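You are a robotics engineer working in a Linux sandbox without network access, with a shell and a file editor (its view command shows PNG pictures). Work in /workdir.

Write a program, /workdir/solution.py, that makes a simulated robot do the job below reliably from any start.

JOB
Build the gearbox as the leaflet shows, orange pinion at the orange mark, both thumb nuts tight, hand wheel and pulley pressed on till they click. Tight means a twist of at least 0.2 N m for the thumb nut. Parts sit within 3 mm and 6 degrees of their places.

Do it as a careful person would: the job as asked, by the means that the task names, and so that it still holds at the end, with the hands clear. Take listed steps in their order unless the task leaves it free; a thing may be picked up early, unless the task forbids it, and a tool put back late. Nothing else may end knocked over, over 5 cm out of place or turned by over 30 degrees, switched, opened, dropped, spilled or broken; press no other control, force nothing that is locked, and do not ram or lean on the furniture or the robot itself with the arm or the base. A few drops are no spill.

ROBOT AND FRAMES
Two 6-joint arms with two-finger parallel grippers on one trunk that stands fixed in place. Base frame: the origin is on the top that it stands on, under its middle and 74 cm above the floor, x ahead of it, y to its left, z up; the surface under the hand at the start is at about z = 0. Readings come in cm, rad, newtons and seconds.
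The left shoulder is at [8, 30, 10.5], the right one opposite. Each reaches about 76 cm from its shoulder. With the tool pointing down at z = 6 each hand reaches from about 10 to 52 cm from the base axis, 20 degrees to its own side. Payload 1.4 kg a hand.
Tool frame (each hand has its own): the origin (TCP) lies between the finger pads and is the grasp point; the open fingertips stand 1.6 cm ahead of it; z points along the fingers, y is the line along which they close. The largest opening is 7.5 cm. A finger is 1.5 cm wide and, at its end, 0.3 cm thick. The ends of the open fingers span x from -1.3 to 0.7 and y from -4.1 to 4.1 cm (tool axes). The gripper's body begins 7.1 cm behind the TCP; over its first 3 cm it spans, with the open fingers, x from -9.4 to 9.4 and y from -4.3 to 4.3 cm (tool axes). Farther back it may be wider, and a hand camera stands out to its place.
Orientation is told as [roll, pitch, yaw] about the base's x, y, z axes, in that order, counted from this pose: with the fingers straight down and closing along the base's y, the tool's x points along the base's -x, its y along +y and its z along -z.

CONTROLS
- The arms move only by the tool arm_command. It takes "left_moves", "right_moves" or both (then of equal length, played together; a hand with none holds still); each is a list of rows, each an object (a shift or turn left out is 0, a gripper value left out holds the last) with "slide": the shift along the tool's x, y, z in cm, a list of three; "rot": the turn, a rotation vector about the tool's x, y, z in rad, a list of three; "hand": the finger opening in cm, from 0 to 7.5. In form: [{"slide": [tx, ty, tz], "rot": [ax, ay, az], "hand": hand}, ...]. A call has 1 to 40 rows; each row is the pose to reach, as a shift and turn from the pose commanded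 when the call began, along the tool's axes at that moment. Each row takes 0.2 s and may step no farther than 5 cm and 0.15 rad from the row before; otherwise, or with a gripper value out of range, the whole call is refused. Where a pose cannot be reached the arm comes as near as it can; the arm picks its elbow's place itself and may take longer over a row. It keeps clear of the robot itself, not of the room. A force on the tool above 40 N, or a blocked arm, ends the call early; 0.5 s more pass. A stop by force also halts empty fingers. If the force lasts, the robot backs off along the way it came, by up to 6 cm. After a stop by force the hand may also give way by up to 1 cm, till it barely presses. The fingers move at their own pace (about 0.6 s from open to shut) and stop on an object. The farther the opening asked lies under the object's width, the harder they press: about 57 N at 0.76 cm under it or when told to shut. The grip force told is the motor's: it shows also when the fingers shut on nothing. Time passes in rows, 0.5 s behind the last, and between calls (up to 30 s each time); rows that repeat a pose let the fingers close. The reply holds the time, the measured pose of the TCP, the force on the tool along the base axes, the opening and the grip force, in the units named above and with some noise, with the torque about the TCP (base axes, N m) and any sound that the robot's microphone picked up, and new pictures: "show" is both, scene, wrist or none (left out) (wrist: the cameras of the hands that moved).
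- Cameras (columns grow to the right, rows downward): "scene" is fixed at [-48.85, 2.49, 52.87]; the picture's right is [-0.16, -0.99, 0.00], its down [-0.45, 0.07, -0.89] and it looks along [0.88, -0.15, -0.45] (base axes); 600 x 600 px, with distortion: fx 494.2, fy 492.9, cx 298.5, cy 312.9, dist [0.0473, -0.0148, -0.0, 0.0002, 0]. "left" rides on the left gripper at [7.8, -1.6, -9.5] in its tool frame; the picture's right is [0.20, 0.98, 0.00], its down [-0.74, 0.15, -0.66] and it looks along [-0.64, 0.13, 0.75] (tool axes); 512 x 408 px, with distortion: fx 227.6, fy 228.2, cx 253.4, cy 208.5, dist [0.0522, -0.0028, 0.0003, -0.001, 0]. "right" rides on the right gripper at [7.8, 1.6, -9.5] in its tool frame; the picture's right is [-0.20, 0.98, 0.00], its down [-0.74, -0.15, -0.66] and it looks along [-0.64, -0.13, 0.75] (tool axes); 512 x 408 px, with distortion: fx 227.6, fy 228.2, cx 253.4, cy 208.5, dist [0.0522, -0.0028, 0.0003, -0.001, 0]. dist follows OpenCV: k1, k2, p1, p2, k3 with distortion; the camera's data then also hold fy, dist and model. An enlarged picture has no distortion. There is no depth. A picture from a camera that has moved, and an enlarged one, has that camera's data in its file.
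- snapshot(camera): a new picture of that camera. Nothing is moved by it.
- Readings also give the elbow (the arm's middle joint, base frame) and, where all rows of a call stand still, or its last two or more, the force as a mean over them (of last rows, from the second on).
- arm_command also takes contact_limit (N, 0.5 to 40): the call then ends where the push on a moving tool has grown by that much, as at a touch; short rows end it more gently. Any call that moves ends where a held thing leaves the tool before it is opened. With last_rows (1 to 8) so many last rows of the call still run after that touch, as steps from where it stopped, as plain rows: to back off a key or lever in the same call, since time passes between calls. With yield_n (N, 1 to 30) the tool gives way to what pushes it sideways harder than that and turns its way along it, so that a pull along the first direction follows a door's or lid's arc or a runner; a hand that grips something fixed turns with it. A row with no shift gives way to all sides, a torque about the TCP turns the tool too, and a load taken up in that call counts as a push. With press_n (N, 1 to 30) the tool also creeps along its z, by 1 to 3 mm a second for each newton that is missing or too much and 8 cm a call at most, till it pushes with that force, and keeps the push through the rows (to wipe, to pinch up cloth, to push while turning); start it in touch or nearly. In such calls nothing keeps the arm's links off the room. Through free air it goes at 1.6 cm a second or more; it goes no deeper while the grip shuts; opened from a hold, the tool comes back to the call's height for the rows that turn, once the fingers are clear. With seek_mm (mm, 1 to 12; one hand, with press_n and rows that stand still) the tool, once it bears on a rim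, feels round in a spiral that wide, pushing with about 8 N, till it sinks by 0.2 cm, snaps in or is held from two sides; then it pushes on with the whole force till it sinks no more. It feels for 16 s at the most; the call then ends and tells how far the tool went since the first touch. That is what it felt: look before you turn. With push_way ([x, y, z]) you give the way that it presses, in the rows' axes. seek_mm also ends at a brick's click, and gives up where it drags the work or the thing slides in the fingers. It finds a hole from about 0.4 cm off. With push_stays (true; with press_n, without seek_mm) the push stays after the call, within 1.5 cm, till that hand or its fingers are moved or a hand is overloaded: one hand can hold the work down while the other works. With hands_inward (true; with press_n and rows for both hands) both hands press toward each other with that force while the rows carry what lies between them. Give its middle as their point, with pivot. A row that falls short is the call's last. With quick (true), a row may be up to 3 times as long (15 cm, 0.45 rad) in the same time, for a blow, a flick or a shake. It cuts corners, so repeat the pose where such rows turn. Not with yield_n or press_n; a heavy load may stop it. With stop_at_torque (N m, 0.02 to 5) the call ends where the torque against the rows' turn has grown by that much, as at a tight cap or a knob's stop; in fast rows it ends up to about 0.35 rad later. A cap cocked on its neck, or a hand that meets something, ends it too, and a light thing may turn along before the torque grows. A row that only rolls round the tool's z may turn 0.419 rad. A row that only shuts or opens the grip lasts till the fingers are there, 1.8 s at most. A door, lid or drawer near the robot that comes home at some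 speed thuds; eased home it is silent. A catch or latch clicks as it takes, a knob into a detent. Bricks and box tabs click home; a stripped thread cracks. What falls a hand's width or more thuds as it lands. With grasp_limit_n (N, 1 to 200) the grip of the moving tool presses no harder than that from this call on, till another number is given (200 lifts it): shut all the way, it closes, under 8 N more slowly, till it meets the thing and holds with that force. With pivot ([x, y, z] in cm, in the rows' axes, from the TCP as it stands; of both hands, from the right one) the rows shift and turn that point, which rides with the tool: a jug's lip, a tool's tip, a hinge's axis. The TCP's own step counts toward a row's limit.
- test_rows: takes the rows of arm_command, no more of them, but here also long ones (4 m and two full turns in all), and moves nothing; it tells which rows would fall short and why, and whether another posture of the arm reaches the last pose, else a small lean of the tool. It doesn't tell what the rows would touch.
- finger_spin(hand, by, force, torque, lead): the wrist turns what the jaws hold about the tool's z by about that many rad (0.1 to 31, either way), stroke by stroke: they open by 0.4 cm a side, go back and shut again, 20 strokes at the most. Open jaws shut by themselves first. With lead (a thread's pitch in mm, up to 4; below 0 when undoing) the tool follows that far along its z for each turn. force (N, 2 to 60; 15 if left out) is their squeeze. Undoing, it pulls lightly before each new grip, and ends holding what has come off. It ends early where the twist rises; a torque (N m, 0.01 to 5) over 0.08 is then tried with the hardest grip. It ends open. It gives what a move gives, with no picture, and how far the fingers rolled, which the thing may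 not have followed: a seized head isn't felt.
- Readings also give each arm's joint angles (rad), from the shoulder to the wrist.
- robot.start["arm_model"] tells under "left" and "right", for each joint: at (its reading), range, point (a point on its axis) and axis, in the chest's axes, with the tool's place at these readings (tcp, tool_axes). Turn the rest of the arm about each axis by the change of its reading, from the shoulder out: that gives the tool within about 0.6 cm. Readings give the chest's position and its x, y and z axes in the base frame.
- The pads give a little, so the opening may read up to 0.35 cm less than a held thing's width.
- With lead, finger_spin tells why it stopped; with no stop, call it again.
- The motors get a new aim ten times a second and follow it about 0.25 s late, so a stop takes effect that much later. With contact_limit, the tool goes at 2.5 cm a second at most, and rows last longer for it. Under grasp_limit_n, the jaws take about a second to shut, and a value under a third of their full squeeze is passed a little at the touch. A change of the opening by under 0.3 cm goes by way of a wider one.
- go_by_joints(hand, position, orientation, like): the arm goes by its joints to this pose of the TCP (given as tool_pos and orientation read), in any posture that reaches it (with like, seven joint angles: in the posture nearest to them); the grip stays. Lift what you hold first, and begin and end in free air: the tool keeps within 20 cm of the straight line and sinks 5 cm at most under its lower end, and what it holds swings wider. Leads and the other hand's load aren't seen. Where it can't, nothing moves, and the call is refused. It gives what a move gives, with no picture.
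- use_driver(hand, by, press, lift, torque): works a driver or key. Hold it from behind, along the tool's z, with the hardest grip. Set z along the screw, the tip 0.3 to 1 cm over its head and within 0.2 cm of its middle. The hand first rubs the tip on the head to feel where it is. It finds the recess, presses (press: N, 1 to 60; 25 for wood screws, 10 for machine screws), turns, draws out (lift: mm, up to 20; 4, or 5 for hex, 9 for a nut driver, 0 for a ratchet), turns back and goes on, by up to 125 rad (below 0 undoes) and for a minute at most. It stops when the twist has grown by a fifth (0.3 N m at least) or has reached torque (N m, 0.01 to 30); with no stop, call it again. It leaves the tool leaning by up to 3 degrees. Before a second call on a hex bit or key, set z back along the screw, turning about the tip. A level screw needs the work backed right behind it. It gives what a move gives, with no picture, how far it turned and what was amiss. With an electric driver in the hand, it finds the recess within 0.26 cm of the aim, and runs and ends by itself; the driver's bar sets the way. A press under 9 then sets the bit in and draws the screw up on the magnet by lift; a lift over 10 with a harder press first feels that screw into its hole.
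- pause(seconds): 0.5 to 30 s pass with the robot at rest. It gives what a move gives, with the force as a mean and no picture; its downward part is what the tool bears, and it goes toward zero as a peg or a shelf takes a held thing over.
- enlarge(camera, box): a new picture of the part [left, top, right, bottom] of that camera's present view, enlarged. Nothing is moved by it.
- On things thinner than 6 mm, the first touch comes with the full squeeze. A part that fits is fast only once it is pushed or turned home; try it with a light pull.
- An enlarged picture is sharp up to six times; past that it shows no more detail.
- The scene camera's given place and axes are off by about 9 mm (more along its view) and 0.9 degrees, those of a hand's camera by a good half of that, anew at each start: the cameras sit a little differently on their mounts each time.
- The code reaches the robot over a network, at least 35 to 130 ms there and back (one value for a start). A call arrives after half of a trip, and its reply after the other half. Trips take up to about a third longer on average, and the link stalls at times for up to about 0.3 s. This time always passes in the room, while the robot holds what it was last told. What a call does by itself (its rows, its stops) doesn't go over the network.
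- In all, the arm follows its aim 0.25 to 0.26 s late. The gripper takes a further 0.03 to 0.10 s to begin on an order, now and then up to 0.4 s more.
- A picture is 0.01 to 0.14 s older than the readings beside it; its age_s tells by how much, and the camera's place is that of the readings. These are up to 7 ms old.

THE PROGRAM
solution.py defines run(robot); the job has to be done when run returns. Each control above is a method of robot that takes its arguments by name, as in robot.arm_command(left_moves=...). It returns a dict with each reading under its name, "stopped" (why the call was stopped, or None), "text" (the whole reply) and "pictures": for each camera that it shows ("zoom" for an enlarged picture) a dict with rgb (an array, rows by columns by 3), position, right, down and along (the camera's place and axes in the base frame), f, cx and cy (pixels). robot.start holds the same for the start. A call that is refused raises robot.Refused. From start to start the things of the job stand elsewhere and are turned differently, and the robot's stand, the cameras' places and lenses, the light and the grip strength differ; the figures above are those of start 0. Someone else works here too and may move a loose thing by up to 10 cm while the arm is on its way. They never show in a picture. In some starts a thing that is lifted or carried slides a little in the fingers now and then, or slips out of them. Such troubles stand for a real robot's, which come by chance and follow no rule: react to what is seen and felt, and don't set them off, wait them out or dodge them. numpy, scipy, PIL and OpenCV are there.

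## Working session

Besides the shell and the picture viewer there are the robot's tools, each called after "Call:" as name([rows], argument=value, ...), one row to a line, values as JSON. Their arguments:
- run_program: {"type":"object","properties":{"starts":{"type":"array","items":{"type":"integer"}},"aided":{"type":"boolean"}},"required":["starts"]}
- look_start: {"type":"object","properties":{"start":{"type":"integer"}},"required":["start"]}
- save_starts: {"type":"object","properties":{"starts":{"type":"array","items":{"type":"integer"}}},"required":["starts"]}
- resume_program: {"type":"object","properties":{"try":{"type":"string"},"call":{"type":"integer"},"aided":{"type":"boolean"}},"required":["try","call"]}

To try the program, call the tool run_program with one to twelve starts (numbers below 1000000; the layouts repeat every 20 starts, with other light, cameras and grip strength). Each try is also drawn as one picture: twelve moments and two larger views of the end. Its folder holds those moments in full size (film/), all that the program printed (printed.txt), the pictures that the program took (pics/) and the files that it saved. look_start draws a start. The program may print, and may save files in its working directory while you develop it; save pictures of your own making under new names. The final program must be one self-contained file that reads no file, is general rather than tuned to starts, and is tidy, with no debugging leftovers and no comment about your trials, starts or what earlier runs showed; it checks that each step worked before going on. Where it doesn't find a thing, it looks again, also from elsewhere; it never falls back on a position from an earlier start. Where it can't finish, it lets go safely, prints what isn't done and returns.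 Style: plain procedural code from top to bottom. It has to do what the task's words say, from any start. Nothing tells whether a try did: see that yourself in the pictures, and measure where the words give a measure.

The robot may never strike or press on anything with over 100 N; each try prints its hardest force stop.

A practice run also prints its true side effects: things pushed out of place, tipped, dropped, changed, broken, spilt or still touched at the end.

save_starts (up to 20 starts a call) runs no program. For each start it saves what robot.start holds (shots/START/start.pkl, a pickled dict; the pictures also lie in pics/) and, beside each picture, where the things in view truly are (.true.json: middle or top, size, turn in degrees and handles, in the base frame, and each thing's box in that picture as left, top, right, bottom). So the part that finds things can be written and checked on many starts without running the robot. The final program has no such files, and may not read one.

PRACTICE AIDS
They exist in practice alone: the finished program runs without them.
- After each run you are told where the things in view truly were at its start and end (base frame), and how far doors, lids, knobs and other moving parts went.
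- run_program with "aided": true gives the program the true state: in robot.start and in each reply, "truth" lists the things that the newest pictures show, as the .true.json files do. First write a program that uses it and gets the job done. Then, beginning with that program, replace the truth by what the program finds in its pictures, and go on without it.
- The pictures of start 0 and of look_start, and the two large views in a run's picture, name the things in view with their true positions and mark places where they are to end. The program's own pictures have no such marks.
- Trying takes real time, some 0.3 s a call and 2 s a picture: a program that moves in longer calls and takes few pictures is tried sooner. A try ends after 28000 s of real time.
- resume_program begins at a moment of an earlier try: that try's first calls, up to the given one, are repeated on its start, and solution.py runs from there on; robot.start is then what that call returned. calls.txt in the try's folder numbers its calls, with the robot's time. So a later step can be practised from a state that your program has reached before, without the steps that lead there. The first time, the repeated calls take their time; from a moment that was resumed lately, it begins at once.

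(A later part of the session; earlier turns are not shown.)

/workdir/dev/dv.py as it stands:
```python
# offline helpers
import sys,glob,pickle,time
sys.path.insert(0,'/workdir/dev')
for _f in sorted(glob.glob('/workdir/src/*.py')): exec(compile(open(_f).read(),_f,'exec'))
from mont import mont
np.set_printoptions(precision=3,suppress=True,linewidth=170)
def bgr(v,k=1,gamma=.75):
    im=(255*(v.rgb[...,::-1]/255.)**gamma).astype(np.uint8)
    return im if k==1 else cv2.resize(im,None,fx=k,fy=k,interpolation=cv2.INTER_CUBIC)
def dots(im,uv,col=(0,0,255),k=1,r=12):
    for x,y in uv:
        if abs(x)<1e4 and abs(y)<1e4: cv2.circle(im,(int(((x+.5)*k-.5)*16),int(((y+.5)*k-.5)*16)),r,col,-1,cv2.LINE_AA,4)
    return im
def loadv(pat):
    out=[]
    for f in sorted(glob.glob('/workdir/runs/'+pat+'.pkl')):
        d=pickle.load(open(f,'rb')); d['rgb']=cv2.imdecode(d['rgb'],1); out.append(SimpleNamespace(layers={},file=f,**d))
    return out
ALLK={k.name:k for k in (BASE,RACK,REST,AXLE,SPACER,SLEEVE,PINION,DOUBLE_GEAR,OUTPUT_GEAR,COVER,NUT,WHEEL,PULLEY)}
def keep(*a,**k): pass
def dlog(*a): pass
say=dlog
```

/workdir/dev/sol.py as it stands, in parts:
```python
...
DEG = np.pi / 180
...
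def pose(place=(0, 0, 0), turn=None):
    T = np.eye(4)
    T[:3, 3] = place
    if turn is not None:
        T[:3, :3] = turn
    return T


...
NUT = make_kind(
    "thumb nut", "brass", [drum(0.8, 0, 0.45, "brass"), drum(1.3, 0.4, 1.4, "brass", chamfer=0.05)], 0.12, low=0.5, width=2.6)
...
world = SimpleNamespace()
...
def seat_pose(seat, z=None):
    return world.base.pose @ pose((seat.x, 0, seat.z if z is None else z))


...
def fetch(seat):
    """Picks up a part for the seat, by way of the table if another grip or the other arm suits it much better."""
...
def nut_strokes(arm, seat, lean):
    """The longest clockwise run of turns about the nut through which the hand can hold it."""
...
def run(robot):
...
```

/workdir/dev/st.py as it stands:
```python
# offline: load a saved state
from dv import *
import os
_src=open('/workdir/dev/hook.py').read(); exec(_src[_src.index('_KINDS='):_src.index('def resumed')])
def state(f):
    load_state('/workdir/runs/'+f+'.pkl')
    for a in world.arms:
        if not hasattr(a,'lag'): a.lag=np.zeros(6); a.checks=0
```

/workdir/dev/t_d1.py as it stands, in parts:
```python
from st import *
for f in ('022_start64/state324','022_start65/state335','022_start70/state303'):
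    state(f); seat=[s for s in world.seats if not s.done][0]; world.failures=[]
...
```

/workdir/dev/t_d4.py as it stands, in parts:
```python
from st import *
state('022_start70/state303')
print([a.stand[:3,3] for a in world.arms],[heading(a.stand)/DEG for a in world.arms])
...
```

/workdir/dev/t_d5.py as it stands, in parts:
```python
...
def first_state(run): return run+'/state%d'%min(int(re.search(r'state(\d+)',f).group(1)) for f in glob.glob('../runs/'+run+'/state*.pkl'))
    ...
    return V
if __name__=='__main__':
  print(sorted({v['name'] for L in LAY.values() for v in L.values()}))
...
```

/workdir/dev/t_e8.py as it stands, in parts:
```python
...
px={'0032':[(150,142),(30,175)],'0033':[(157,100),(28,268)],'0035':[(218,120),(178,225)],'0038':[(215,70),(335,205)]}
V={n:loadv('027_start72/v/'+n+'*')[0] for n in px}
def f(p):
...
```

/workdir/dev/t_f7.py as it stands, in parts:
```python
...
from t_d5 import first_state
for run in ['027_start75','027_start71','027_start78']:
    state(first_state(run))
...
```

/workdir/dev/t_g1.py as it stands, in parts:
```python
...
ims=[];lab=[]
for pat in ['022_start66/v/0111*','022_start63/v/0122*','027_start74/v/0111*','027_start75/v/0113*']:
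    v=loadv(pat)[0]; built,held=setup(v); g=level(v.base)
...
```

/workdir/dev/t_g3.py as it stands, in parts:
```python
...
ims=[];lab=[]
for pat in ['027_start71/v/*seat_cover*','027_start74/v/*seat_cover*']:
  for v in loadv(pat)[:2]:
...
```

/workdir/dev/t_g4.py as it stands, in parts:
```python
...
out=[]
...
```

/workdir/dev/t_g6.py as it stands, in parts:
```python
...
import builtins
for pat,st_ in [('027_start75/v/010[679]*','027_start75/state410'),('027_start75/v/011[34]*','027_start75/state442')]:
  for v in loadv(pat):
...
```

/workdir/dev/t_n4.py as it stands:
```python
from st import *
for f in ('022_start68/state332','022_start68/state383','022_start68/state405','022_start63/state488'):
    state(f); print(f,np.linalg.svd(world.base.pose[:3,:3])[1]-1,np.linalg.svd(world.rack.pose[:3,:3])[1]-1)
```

Call:
run_program(starts=[80,81,82,83,85,93,97,99])

```text
start 80: the program ran to its end; ended at 710 s after 396 calls; force stops 0; side effects: none; picture: runs/028_start80/film.png
truly, at the start (base frame, cm): gearbox base middle [30.7, -25.3, 3.7], turned 43.0 degrees; steel axle middle [15.3, 13.7, 3.2], turned -39.0 degrees; steel axle middle [18.1, 11.4, 3.2], turned -39.0 degrees; steel axle middle [20.9, 9.2, 3.2], turned -39.0 degrees; steel axle middle [23.6, 6.9, 3.2], turned -39.0 degrees; short spacer middle [10.0, -5.2, 0.6], turned 32.0 degrees; short spacer middle [29.4, 8.9, 0.6], turned 175.0 degrees; short spacer middle [27.0, 2.5, 0.6], turned 134.0 degrees; pillar sleeve middle [29.4, -11.0, 2.0], turned 107.0 degrees; pillar sleeve middle [17.1, 4.0, 2.0], turned -80.0 degrees; input pinion middle [41.2, -30.1, 2.8], turned -1.0 degrees; double gear middle [47.4, -23.6, 1.2], turned -53.0 degrees; double gear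 middle [57.8, -23.4, 1.2], turned -55.0 degrees; output gear middle [53.0, -32.3, 1.6], turned 167.0 degrees; acrylic cover middle [40.8, -6.1, 1.9], turned -50.0 degrees; thumb nut middle [51.4, -17.1, 0.7], turned -4.0 degrees
truly, at the end (base frame, cm): gearbox base middle [30.7, -25.3, 3.7], turned 43.0 degrees; steel axle middle [29.3, -26.5, 3.2], turned -116.0 degrees; steel axle middle [34.6, -21.6, 3.2], turned -67.0 degrees; short spacer middle [34.6, -21.5, 2.4], turned -33.0 degrees; short spacer middle [34.6, -21.5, 3.6], turned -14.0 degrees; short spacer middle [29.4, 8.9, 0.6], turned 175.0 degrees; pillar sleeve middle [29.4, -11.0, 2.0], turned 107.0 degrees; pillar sleeve middle [17.1, 4.0, 2.0], turned -80.0 degrees; input pinion middle [26.7, -29.0, 4.6], turned 13.0 degrees; double gear middle [29.4, -26.6, 3.0], turned -18.0 degrees; double gear middle [31.9, -24.0, 4.2], turned -134.0 degrees; output gear middle [53.0, -32.3, 1.6], turned 167.0 degrees; acrylic cover middle [40.8, -6.1, 1.9], turned -50.0 degrees; thumb nut middle [51.4, -17.1, 0.7], turned -4.0 degrees; thumb nut middle [62.7, -19.1, 0.7], turned -88.0 degrees; output pulley middle [38.3, -45.5, 0.7], turned 116.0 degrees
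[307 544s] ! double gear on axle 3: the double gear on axle 3 is not on its post
Stopped: the double gear is nowhere to be seen
Not done: double gear on axle 3, spacer on axle 2, output gear, sleeve 1, sleeve 2, cover, thumb nut 1, thumb nut 2, pulley, hand wheel
[396 710s] cpu 79

start 81: the program ran to its end; ended at 1743 s after 1012 calls; force stops 0; side effects: none; picture: runs/028_start81/film.png
truly, at the start (base frame, cm): gearbox base middle [20.9, 2.5, 3.7], turned -30.0 degrees; steel axle middle [41.0, 40.7, 3.2], turned -91.0 degrees; steel axle middle [41.0, 37.1, 3.2], turned -91.0 degrees; steel axle middle [40.9, 33.5, 3.2], turned -91.0 degrees; steel axle middle [40.9, 29.9, 3.2], turned -91.0 degrees; short spacer middle [33.8, 51.9, 0.6], turned -11.0 degrees; short spacer middle [32.1, 18.8, 0.6], turned 75.0 degrees; short spacer middle [50.7, 31.6, 0.6], turned 1.0 degrees; short spacer middle [25.8, 18.0, 0.6], turned -146.0 degrees; pillar sleeve middle [40.7, 22.2, 2.0], turned -95.0 degrees; pillar sleeve middle [45.1, 19.3, 2.0], turned 65.0 degrees; input pinion middle [21.2, -14.6, 2.8], turned 138.0 degrees; double gear middle [36.7, -12.3, 1.2], turned -172.0 degrees; double gear middle [36.8, -23.5, 1.2], turned 44.0 degrees; output gear middle [15.3, -21.6, 1.6], turned -63.0 degrees; acrylic cover middle [46.5, 3.8, 1.9], turned -97.0 degrees
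truly, at the end (base frame, cm): gearbox base middle [20.8, 2.3, 3.7], turned -28.0 degrees; steel axle middle [16.0, 4.9, 3.2], turned -178.0 degrees; steel axle middle [19.2, 3.2, 3.2], turned -176.0 degrees; steel axle middle [22.4, 1.5, 3.2], turned -174.0 degrees; steel axle middle [25.6, -0.3, 3.2], turned -175.0 degrees; short spacer middle [22.4, 1.4, 2.4], turned -80.0 degrees; short spacer middle [25.6, -0.3, 2.4], turned 67.0 degrees; short spacer middle [19.2, 3.2, 4.8], turned -146.0 degrees; short spacer middle [25.6, -0.3, 3.6], turned -163.0 degrees; pillar sleeve middle [29.8, -2.5, 3.4], turned -93.0 degrees; pillar sleeve middle [11.8, 7.2, 3.4], turned 47.0 degrees; input pinion middle [16.0, 5.0, 4.6], turned -120.0 degrees; double gear middle [19.2, 3.2, 3.0], turned -59.0 degrees; double gear middle [22.4, 1.4, 4.2], turned 166.0 degrees; output gear middle [25.6, -0.3, 5.8], turned -5.0 degrees; acrylic cover middle [20.8, 2.4, 5.7], turned 151.0 degrees
[424 731s] ! cover: the cover is not home
[448 781s] ! cover: the cover is not home
The gearbox is built.
[1012 1743s] cpu 102

start 82: the program ran to its end; ended at 1960 s after 1108 calls; force stops 0; side effects: none; picture: runs/028_start82/film.png
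truly, at the start (base frame, cm): gearbox base middle [31.0, -22.5, 3.7], turned 58.0 degrees; steel axle middle [14.9, 12.5, 3.2], turned -36.0 degrees; steel axle middle [17.8, 10.4, 3.2], turned -36.0 degrees; steel axle middle [20.7, 8.2, 3.2], turned -36.0 degrees; steel axle middle [23.6, 6.1, 3.2], turned -36.0 degrees; short spacer middle [3.3, 16.2, 0.6], turned 66.0 degrees; short spacer middle [29.5, 9.1, 0.6], turned -135.0 degrees; short spacer middle [29.5, 13.5, 0.6], turned -45.0 degrees; short spacer middle [20.7, -6.2, 0.6], turned 1.0 degrees; pillar sleeve middle [-1.2, 14.9, 2.0], turned -127.0 degrees; pillar sleeve middle [12.3, 7.3, 2.0], turned 122.0 degrees; input pinion middle [42.5, -29.1, 2.8], turned -167.0 degrees; double gear middle [49.1, -25.8, 1.2], turned -45.0 degrees; double gear middle [54.8, -29.8, 1.2], turned 129.0 degrees; output gear middle [47.7, -39.2, 1.6], turned -119.0 degrees; acrylic cover middle [40.3, -6.4, 1.9], turned -45.0 degrees
truly, at the end (base frame, cm): gearbox base middle [31.3, -22.7, 3.7], turned 59.0 degrees; steel axle middle [30.3, -24.2, 3.2], turned -132.0 degrees; short spacer middle [30.3, -24.2, 4.8], turned -35.0 degrees; short spacer middle [34.1, -18.0, 2.4], turned -166.0 degrees; short spacer middle [34.1, -18.0, 3.6], turned -167.0 degrees; pillar sleeve middle [36.6, -13.9, 3.4], turned -78.0 degrees; pillar sleeve middle [26.1, -31.4, 3.4], turned 92.0 degrees; input pinion middle [28.5, -27.4, 4.6], turned -143.0 degrees; double gear middle [30.3, -24.2, 3.0], turned 10.0 degrees; double gear middle [32.2, -21.2, 4.2], turned 83.0 degrees; output gear middle [34.1, -18.0, 5.8], turned -73.0 degrees; acrylic cover middle [31.3, -22.7, 5.7], turned 59.0 degrees; thumb nut middle [26.0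, -31.4, 6.6], turned -92.0 degrees; thumb nut middle [36.6, -14.0, 6.6], turned -77.0 degrees; hand wheel middle [70.3, -25.7, 1.6], turned 29.0 degrees; output pulley middle [69.8, -35.9, 0.7], turned -19.0 degrees
[81 160s] ! axle 1: the axle rack is not where it was
[241 448s] slid spacer [-1.89  0.5   3.88] [0.07 1.62]
[398 716s] slid sleeve [1.95 0.21 6.71] [0.55 1.87]
[471 852s] ! cover: the cover is not home
[507 911s] slid thumb nut [-0.29  0.32  1.93] [0.2  0.95]
[987 1737s] ! pulley: the pulley is not where it was
[999 1765s] ! pulley: the pulley is not where it was
[1017 1798s] ! pulley: the pulley is not where it was
Stopped: the pulley is nowhere to be seen
Not done: pulley, hand wheel
[1108 1960s] cpu 136

start 83: the program ran to its end; ended at 1298 s after 739 calls; force stops 0; side effects: none; picture: runs/028_start83/film.png
truly, at the start (base frame, cm): gearbox base middle [30.8, -15.9, 3.7], turned -45.0 degrees; steel axle middle [17.5, 16.7, 3.2], turned -45.0 degrees; steel axle middle [20.1, 14.2, 3.2], turned -45.0 degrees; steel axle middle [22.7, 11.6, 3.2], turned -45.0 degrees; steel axle middle [25.2, 9.1, 3.2], turned -45.0 degrees; short spacer middle [18.7, -26.8, 0.6], turned -4.0 degrees; short spacer middle [9.5, -0.2, 0.6], turned 63.0 degrees; short spacer middle [5.5, 10.7, 0.6], turned 117.0 degrees; short spacer middle [24.2, 18.2, 0.6], turned 22.0 degrees; pillar sleeve middle [22.2, -22.9, 2.0], turned 149.0 degrees; pillar sleeve middle [16.7, -3.7, 2.0], turned -21.0 degrees; input pinion middle [43.6, -36.1, 2.8], turned -47.0 degrees; double gear middle [49.2, -27.4, 1.2], turned -40.0 degrees; double gear middle [59.8, -35.0, 1.2], turned -51.0 degrees; output gear middle [35.7, -45.2, 1.6], turned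 11.0 degrees; acrylic cover middle [33.7, -4.1, 1.9], turned -45.0 degrees
truly, at the end (base frame, cm): gearbox base middle [30.8, -15.9, 3.7], turned -45.0 degrees; steel axle middle [32.0, -17.2, 3.2], turned -168.0 degrees; steel axle middle [29.5, -14.6, 3.2], turned -6.0 degrees; short spacer middle [34.6, -19.8, 2.4], turned 63.0 degrees; short spacer middle [29.5, -14.6, 4.8], turned 149.0 degrees; pillar sleeve middle [38.0, -23.2, 3.4], turned 115.0 degrees; pillar sleeve middle [23.5, -8.6, 3.4], turned -15.0 degrees; input pinion middle [26.9, -12.0, 4.6], turned 34.0 degrees; double gear middle [29.5, -14.6, 3.0], turned -26.0 degrees; double gear middle [32.0, -17.2, 4.2], turned -54.0 degrees; output gear middle [34.6, -19.8, 5.8], turned 63.0 degrees; acrylic cover middle [30.8, -16.0, 5.7], turned -45.0 degrees; thumb nut middle [23.6, -8.7, 6.6], turned -119.0 degrees; thumb nut middle [38.0, -23.1, 7.4], turned 136.0 degrees; hand wheel middle [62.9, -24.8, 1.6], turned 72.0 degrees; output pulley middle [43.7, -54.6, 0.7], turned -83.0 degrees
[199 382s] ! lower spacer on axle 4: the spacer is not where it was
[469 840s] slid thumb nut [-0.7  -0.01  0.81] [-0.24  0.05]
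Stopped: no hand can turn the thumb nut 2
Not done: thumb nut 2, pulley, hand wheel
[739 1298s] cpu 99

start 85: the program ran to its end; ended at 1714 s after 993 calls; force stops 0; side effects: none; picture: runs/028_start85/film.png
truly, at the start (base frame, cm): gearbox base middle [29.6, -16.2, 3.7], turned -50.0 degrees; steel axle middle [18.0, 11.1, 3.2], turned -43.0 degrees; steel axle middle [20.6, 8.7, 3.2], turned -43.0 degrees; steel axle middle [23.3, 6.2, 3.2], turned -43.0 degrees; steel axle middle [25.9, 3.8, 3.2], turned -43.0 degrees; short spacer middle [19.4, -2.3, 0.6], turned -69.0 degrees; short spacer middle [21.5, 25.9, 0.6], turned -174.0 degrees; short spacer middle [12.2, 24.0, 0.6], turned -81.0 degrees; short spacer middle [40.8, -16.1, 0.6], turned 114.0 degrees; pillar sleeve middle [30.0, -4.7, 2.0], turned 101.0 degrees; pillar sleeve middle [10.9, 3.5, 2.0], turned -38.0 degrees; input pinion middle [25.4, -25.7, 2.8], turned 177.0 degrees; double gear middle [52.0, -24.8, 1.2], turned -51.0 degrees; double gear middle [59.1, -33.1, 1.2], turned -48.0 degrees; output gear middle [43.3, -37.7, 1.6], turned 119.0 degrees; acrylic cover middle [40.3, -6.4, 1.9], turned -45.0 degrees
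truly, at the end (base frame, cm): gearbox base middle [29.7, -16.1, 3.7], turned -51.0 degrees; steel axle middle [28.5, -14.7, 3.2], turned -109.0 degrees; short spacer middle [28.5, -14.7, 4.8], turned -41.0 degrees; short spacer middle [33.1, -20.3, 2.4], turned 92.0 degrees; pillar sleeve middle [36.1, -24.0, 3.4], turned 20.0 degrees; pillar sleeve middle [23.2, -8.2, 3.4], turned -49.0 degrees; input pinion middle [26.2, -11.9, 4.6], turned -88.0 degrees; double gear middle [28.5, -14.7, 3.0], turned -121.0 degrees; double gear middle [30.8, -17.5, 4.2], turned -61.0 degrees; output gear middle [33.1, -20.4, 5.8], turned 147.0 degrees; acrylic cover middle [29.6, -16.1, 5.7], turned -51.0 degrees; thumb nut middle [36.1, -24.0, 6.6], turned -80.0 degrees; thumb nut middle [23.2, -8.2, 6.6], turned -106.0 degrees; hand wheel middle [70.0, -18.3, 1.6], turned -17.0 degrees; output pulley middle [33.1, -20.4, 6.9], turned 17.0 degrees; cover rest middle [40.4, -6.3, 0.8], turned -45.0 degrees
[959 1669s] ! hand wheel: no hand can bring a hand wheel to its place
[963 1676s] ! hand wheel: no hand can bring a hand wheel to its place
[967 1681s] ! hand wheel: no hand can bring a hand wheel to its place
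[971 1686s] ! hand wheel: no hand can bring a hand wheel to its place
[975 1691s] ! hand wheel: no hand can bring a hand wheel to its place
[979 1696s] ! hand wheel: no hand can bring a hand wheel to its place
[983 1701s] ! hand wheel: no hand can bring a hand wheel to its place
[987 1706s] ! hand wheel: no hand can bring a hand wheel to its place
[991 1712s] ! hand wheel: no hand can bring a hand wheel to its place
Stopped: hand wheel: no hand can bring a hand wheel to its place
Not done: hand wheel
[993 1714s] cpu 142

start 93: the program ran to its end; ended at 915 s after 529 calls; force stops 0; side effects: none; picture: runs/028_start93/film.png
truly, at the start (base frame, cm): gearbox base middle [19.3, -19.0, 3.7], turned 177.0 degrees; steel axle middle [46.0, 15.5, 3.2], turned -85.0 degrees; steel axle middle [46.3, 11.9, 3.2], turned -85.0 degrees; steel axle middle [46.7, 8.3, 3.2], turned -85.0 degrees; steel axle middle [47.0, 4.7, 3.2], turned -85.0 degrees; short spacer middle [33.3, -10.9, 0.6], turned -56.0 degrees; short spacer middle [39.8, 10.9, 0.6], turned -147.0 degrees; short spacer middle [25.0, 6.5, 0.6], turned 84.0 degrees; pillar sleeve middle [59.5, 21.1, 2.0], turned 80.0 degrees; pillar sleeve middle [34.2, -6.5, 2.0], turned -112.0 degrees; input pinion middle [35.3, -17.6, 2.8], turned 15.0 degrees; double gear middle [31.0, -32.4, 1.2], turned -75.0 degrees; double gear middle [32.6, -44.6, 1.2], turned -117.0 degrees; output gear middle [13.6, -38.9, 1.6], turned -130.0 degrees; acrylic cover middle [43.3, -10.7, 1.9], turned -89.0 degrees; thumb nut middle [45.6, -26.4, 0.7], turned -14.0 degrees
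truly, at the end (base frame, cm): gearbox base middle [19.3, -19.0, 3.7], turned 177.0 degrees; steel axle middle [13.8, -18.7, 3.2], turned 176.0 degrees; steel axle middle [17.5, -18.9, 3.2], turned -101.0 degrees; steel axle middle [21.1, -19.1, 3.2], turned -112.0 degrees; short spacer middle [13.8, -18.7, 2.4], turned -20.0 degrees; short spacer middle [21.2, -19.1, 4.8], turned 39.0 degrees; pillar sleeve middle [9.1, -18.4, 3.4], turned 17.0 degrees; pillar sleeve middle [29.5, -19.4, 3.4], turned -125.0 degrees; input pinion middle [24.7, -19.2, 4.6], turned -16.0 degrees; double gear middle [17.4, -18.8, 4.2], turned -66.0 degrees; double gear middle [21.1, -19.1, 3.0], turned -86.0 degrees; output gear middle [13.8, -18.7, 5.8], turned -106.0 degrees; acrylic cover middle [43.3, -10.7, 1.9], turned -89.0 degrees; thumb nut middle [45.6, -26.4, 0.7], turned -14.0 degrees; thumb nut middle [42.8, -33.3, 0.7], turned -40.0 degrees; hand wheel middle [46.7, -43.2, 1.6], turned -66.0 degrees
[418 702s] ! sleeve 2: the arm did not arrive
[462 785s] short right row 4 of 6 aim [100.18 -26.27  47.43 -20.35   1.28 -44.05] other [ 75.49   4.87  -9.37 -10.1   -0.25   0.59] tool [  7.28 -17.75   7.01] gap 1.9 body 1.3 apart 33.4
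[462 785s] ! sleeve 2: the hand was stopped: it cannot go there
[473 811s] ! sleeve 2: a pose is out of reach
[481 831s] short right row 4 of 8 aim [114.31 -27.56  50.06 -18.35   9.26 -52.32] other [ -0.01 -21.18  17.64 -10.84   0.11   0.21] tool [  7.31 -18.05   7.07] gap 2.9 body 0.3 apart 33.3
[481 831s] ! sleeve 2: the hand was stopped: it cannot go there
[490 849s] short right row 6 of 8 aim [ 76.88 -36.7   52.71 -19.73  10.1   89.66] other [ -0.13 -21.21  17.54 -10.83   0.05   0.21] tool [  7.57 -17.02   6.18] gap 2.9 body 0.6 apart 35.4
[490 849s] ! sleeve 2: the hand was stopped: it cannot go there
[499 866s] short right row 4 of 8 aim [ 98.74 -24.82  46.68 -20.74   2.33 -39.64] other [ -0.09 -21.24  17.45 -10.82   0.05   0.19] tool [  7.61 -17.57   7.08] gap 2.9 body 1.8 apart 30.6
[499 866s] ! sleeve 2: the hand was stopped: it cannot go there
[507 877s] short right row 4 of 8 aim [ 82.7  -37.04  49.44 -17.93 -14.06 -74.22] other [ -0.13 -21.15  17.3  -10.76   0.04   0.16] tool [  7.65 -17.62   7.61] gap 2.9 body 0.3 apart 35.0
[507 877s] ! sleeve 2: the hand was stopped: it cannot go there
[515 889s] short right row 4 of 8 aim [114.06 -27.09  49.78 -18.36   9.2  -52.65] other [ -0.22 -21.11  17.14 -10.76   0.05   0.18] tool [  7.31 -17.94   7.1 ] gap 2.9 body 0.4 apart 33.1
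[515 889s] ! sleeve 2: the hand was stopped: it cannot go there
[524 907s] short right row 7 of 9 aim [ 76.82 -35.82  52.95 -19.91   9.99  88.47] other [ -0.09 -21.07  17.07 -10.79   0.08   0.3 ] tool [  7.51 -17.21   5.91] gap 2.9 body 0.5 apart 35.2
[524 907s] ! sleeve 2: the hand was stopped: it cannot go there
Stopped: sleeve 2: the hand was stopped: it cannot go there
Not done: sleeve 2, cover, thumb nut 1, thumb nut 2, pulley, hand wheel
[529 915s] cpu 84

start 97: the program ran to its end; ended at 1717 s after 984 calls; force stops 0; side effects: none; picture: runs/028_start97/film.png
truly, at the start (base frame, cm): gearbox base middle [24.7, -6.9, 3.7], turned -158.0 degrees; steel axle middle [43.4, 16.3, 3.2], turned -92.0 degrees; steel axle middle [43.3, 12.7, 3.2], turned -92.0 degrees; steel axle middle [43.2, 9.1, 3.2], turned -92.0 degrees; short spacer middle [34.7, 9.9, 0.6], turned 27.0 degrees; short spacer middle [40.3, -7.2, 0.6], turned 85.0 degrees; short spacer middle [49.3, 8.4, 0.6], turned 140.0 degrees; short spacer middle [48.5, 23.4, 0.6], turned -57.0 degrees; pillar sleeve middle [20.6, 7.4, 2.0], turned -137.0 degrees; pillar sleeve middle [49.3, 31.2, 2.0], turned 114.0 degrees; input pinion middle [27.8, -28.7, 2.8], turned 68.0 degrees; double gear middle [35.2, -27.5, 1.2], turned -93.0 degrees; double gear middle [33.2, -35.2, 1.2], turned -13.0 degrees; output gear middle [18.8, -28.5, 1.6], turned -20.0 degrees; acrylic cover middle [47.7, -9.6, 1.9], turned -92.0 degrees; thumb nut middle [49.9, -30.4, 0.7], turned -18.0 degrees
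truly, at the end (base frame, cm): gearbox base middle [24.4, -6.4, 3.7], turned -162.0 degrees; steel axle middle [19.2, -8.1, 3.2], turned -159.0 degrees; steel axle middle [22.7, -7.0, 3.2], turned -128.0 degrees; steel axle middle [26.1, -5.8, 3.2], turned -109.0 degrees; short spacer middle [26.1, -5.8, 4.8], turned 81.0 degrees; short spacer middle [19.2, -8.1, 2.4], turned -150.0 degrees; pillar sleeve middle [34.1, -3.2, 3.4], turned -160.0 degrees; pillar sleeve middle [14.7, -9.6, 3.4], turned -158.0 degrees; input pinion middle [29.6, -4.7, 4.6], turned 69.0 degrees; double gear middle [22.7, -7.0, 4.2], turned -56.0 degrees; double gear middle [26.1, -5.8, 3.0], turned 21.0 degrees; acrylic cover middle [24.4, -6.3, 5.7], turned -162.0 degrees; thumb nut middle [34.1, -3.2, 6.6], turned -61.0 degrees; hand wheel middle [29.6, -4.7, 7.8], turned 141.0 degrees; axle rack middle [43.2, 10.9, 1.0], turned -92.0 degrees; cover rest middle [47.8, -9.6, 0.8], turned -92.0 degrees
[404 712s] slid sleeve [-0.18  0.07  1.86] [-0.41  0.94]
The gearbox is built.
[984 1717s] cpu 85

start 99: the program ran to its end; ended at 560 s after 343 calls; force stops 0; side effects: none; picture: runs/028_start99/film.png
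truly, at the start (base frame, cm): gearbox base middle [27.1, 40.9, 3.7], turned 80.0 degrees; steel axle middle [42.7, 58.5, 3.2], turned -93.0 degrees; steel axle middle [42.5, 54.9, 3.2], turned -93.0 degrees; steel axle middle [42.4, 51.3, 3.2], turned -93.0 degrees; steel axle middle [42.2, 47.7, 3.2], turned -93.0 degrees; short spacer middle [15.4, 54.2, 0.6], turned -115.0 degrees; short spacer middle [17.1, 48.1, 0.6], turned -126.0 degrees; short spacer middle [28.0, 21.1, 0.6], turned -128.0 degrees; short spacer middle [59.8, 54.3, 0.6], turned -177.0 degrees; pillar sleeve middle [49.6, 71.7, 2.0], turned -133.0 degrees; pillar sleeve middle [42.1, 65.5, 2.0], turned -55.0 degrees; input pinion middle [16.0, 26.0, 2.8], turned -97.0 degrees; double gear middle [32.7, 13.0, 1.2], turned 107.0 degrees; double gear middle [14.6, 17.5, 1.2], turned 157.0 degrees; output gear middle [8.9, 6.6, 1.6], turned 126.0 degrees; acrylic cover middle [41.3, 29.7, 1.9], turned -85.0 degrees
truly, at the end (base frame, cm): gearbox base middle [27.1, 40.9, 3.7], turned 80.0 degrees; steel axle middle [27.4, 42.7, 3.2], turned -99.0 degrees; steel axle middle [28.1, 46.3, 3.2], turned -119.0 degrees; steel axle middle [26.8, 39.1, 3.2], turned -137.0 degrees; short spacer middle [28.1, 46.2, 2.4], turned -166.0 degrees; short spacer middle [28.1, 46.2, 3.6], turned -156.0 degrees; short spacer middle [59.8, 54.3, 0.6], turned -177.0 degrees; pillar sleeve middle [49.6, 71.7, 2.0], turned -133.0 degrees; pillar sleeve middle [42.1, 65.5, 2.0], turned -55.0 degrees; input pinion middle [26.1, 35.5, 4.6], turned -36.0 degrees; double gear middle [26.8, 39.1, 3.0], turned -150.0 degrees; double gear middle [27.4, 42.7, 4.2], turned -119.0 degrees; output gear middle [8.9,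 6.6, 1.6], turned 126.0 degrees; acrylic cover middle [41.3, 29.7, 1.9], turned -85.0 degrees; thumb nut middle [34.3, 19.7, 0.7], turned -104.0 degrees; thumb nut middle [31.0, 0.9, 0.7], turned -104.0 degrees
[304 502s] ! spacer on axle 2: no hand can bring a spacer to its place
[311 516s] ! spacer on axle 2: no hand can bring a spacer to its place
[315 522s] ! spacer on axle 2: no hand can bring a spacer to its place
[319 527s] ! spacer on axle 2: no hand can bring a spacer to its place
[323 533s] ! spacer on axle 2: no hand can bring a spacer to its place
[327 538s] ! spacer on axle 2: no hand can bring a spacer to its place
[331 544s] ! spacer on axle 2: no hand can bring a spacer to its place
[335 549s] ! spacer on axle 2: no hand can bring a spacer to its place
[341 557s] ! spacer on axle 2: no hand can bring a spacer to its place
Stopped: spacer on axle 2: no hand can bring a spacer to its place
Not done: spacer on axle 2, output gear, sleeve 1, sleeve 2, cover, thumb nut 1, thumb nut 2, pulley, hand wheel
[343 560s] cpu 65
```

```bash
cd /workdir/dev; cat > t_h1.py <<'E'
from st import *
from t_d5 import first_state
RUNS={0:'028_start80',1:'028_start81',2:'028_start82',3:'028_start83',4:'022_start64',5:'028_start85',6:'022_start66',7:'022_start67',8:'022_start68',9:'022_start69',10:'022_start70',11:'027_start71',12:'027_start72',13:'028_start93',14:'027_start74',15:'027_start75',17:'028_start97',18:'027_start78',19:'028_start99'}
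G=fetch.__globals__
def dry(run):
    state(first_state(run)); world.failures=[]; out=[]
    class Stop(Exception): pass
    def pick(plan): 
        plan.arm.held,plan.arm.grip,plan.thing.state,plan.thing.holder=plan.thing,plan.grip,'held',None; log.append((plan.arm.side[0],round(plan.cost,1),round(np.arccos(-plan.grip[2,2])/DEG)))
    def put_down(arm,stops):
        arm.held.pose,arm.held.state=stops[0].pose,'loose'; arm.held=None
    G.update(pick=pick,put_down=put_down,search=lambda *a:False)
    for seat in world.seats:
        log=[]
        try:
            arm=fetch(seat); t=arm.held; arm.held=None
        except (GiveUp,Trouble) as e:
            t=([t for t in world.things if t.kind is seat.kind and t.state in('loose','lost')])[0]; out.append('%s NONE at %s'%(seat.label,np.round(t.pose[:2,3])))
        t.pose,t.state,t.holder,seat.thing,seat.home=seat_pose(seat),'built',world.base,t,True
        if len(log)>2 or log and log[0][1]>6.5: out.append('%s %s'%(seat.label,log))
        if seat.kind is NUT:
            p=max([nut_strokes(arm, seat, lean * DEG) for arm in world.arms for lean in NUT_LEANS],key=lambda p:p.worth) if 'NUT_LEANS' in G else max([nut_strokes(arm, seat, lean * DEG) for arm in world.arms for lean in (0, 8, -8, 16, 24)],key=lambda p:p.worth)
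            if len(p.spins)<16 or p.worth<0: out.append('%s spins %d'%(seat.label,len(p.spins)))
    print(run[-2:],np.round(world.base.pose[:2,3]),'; '.join(out),flush=True)
if __name__=='__main__':
    for k in map(int,sys.argv[1:]): dry(RUNS[k])
E
(timeout 570 python3 t_h1.py 0 1 2 3 4 5 6 7 8 > /tmp/o1 2>&1 & timeout 570 python3 t_h1.py 9 10 11 12 13 14 15 17 18 19 >/tmp/o2 2>&1; wait); cat /tmp/o1 /tmp/o2 | cut -c1-420
```

```text
80 [ 31. -25.] hand wheel NONE at [ 71. -31.]
81 [21.  3.] 
82 [ 31. -23.] 
83 [ 31. -16.] 
64 [21. -8.] output gear NONE at [0. 0.]
85 [ 30. -16.] hand wheel NONE at [ 70. -19.]
66 [29.  9.] 
67 [32.  6.] 
68 [26.  8.] 
69 [31.  8.] 
70 [ 27. -15.] sleeve 2 NONE at [ 4. 22.]; hand wheel NONE at [ 65. -21.]
71 [31.  7.] 
72 [ 27. -24.] hand wheel NONE at [0. 0.]
93 [ 19. -19.] 
74 [23. -4.] 
75 [ 34. -11.] 
97 [25. -7.] 
78 [22. -3.] 
99 [28. 39.] spacer on axle 2 NONE at [61. 52.]; sleeve 2 [('l', np.float64(6.8), 36), ('l', np.float64(0.0), 0)]
```

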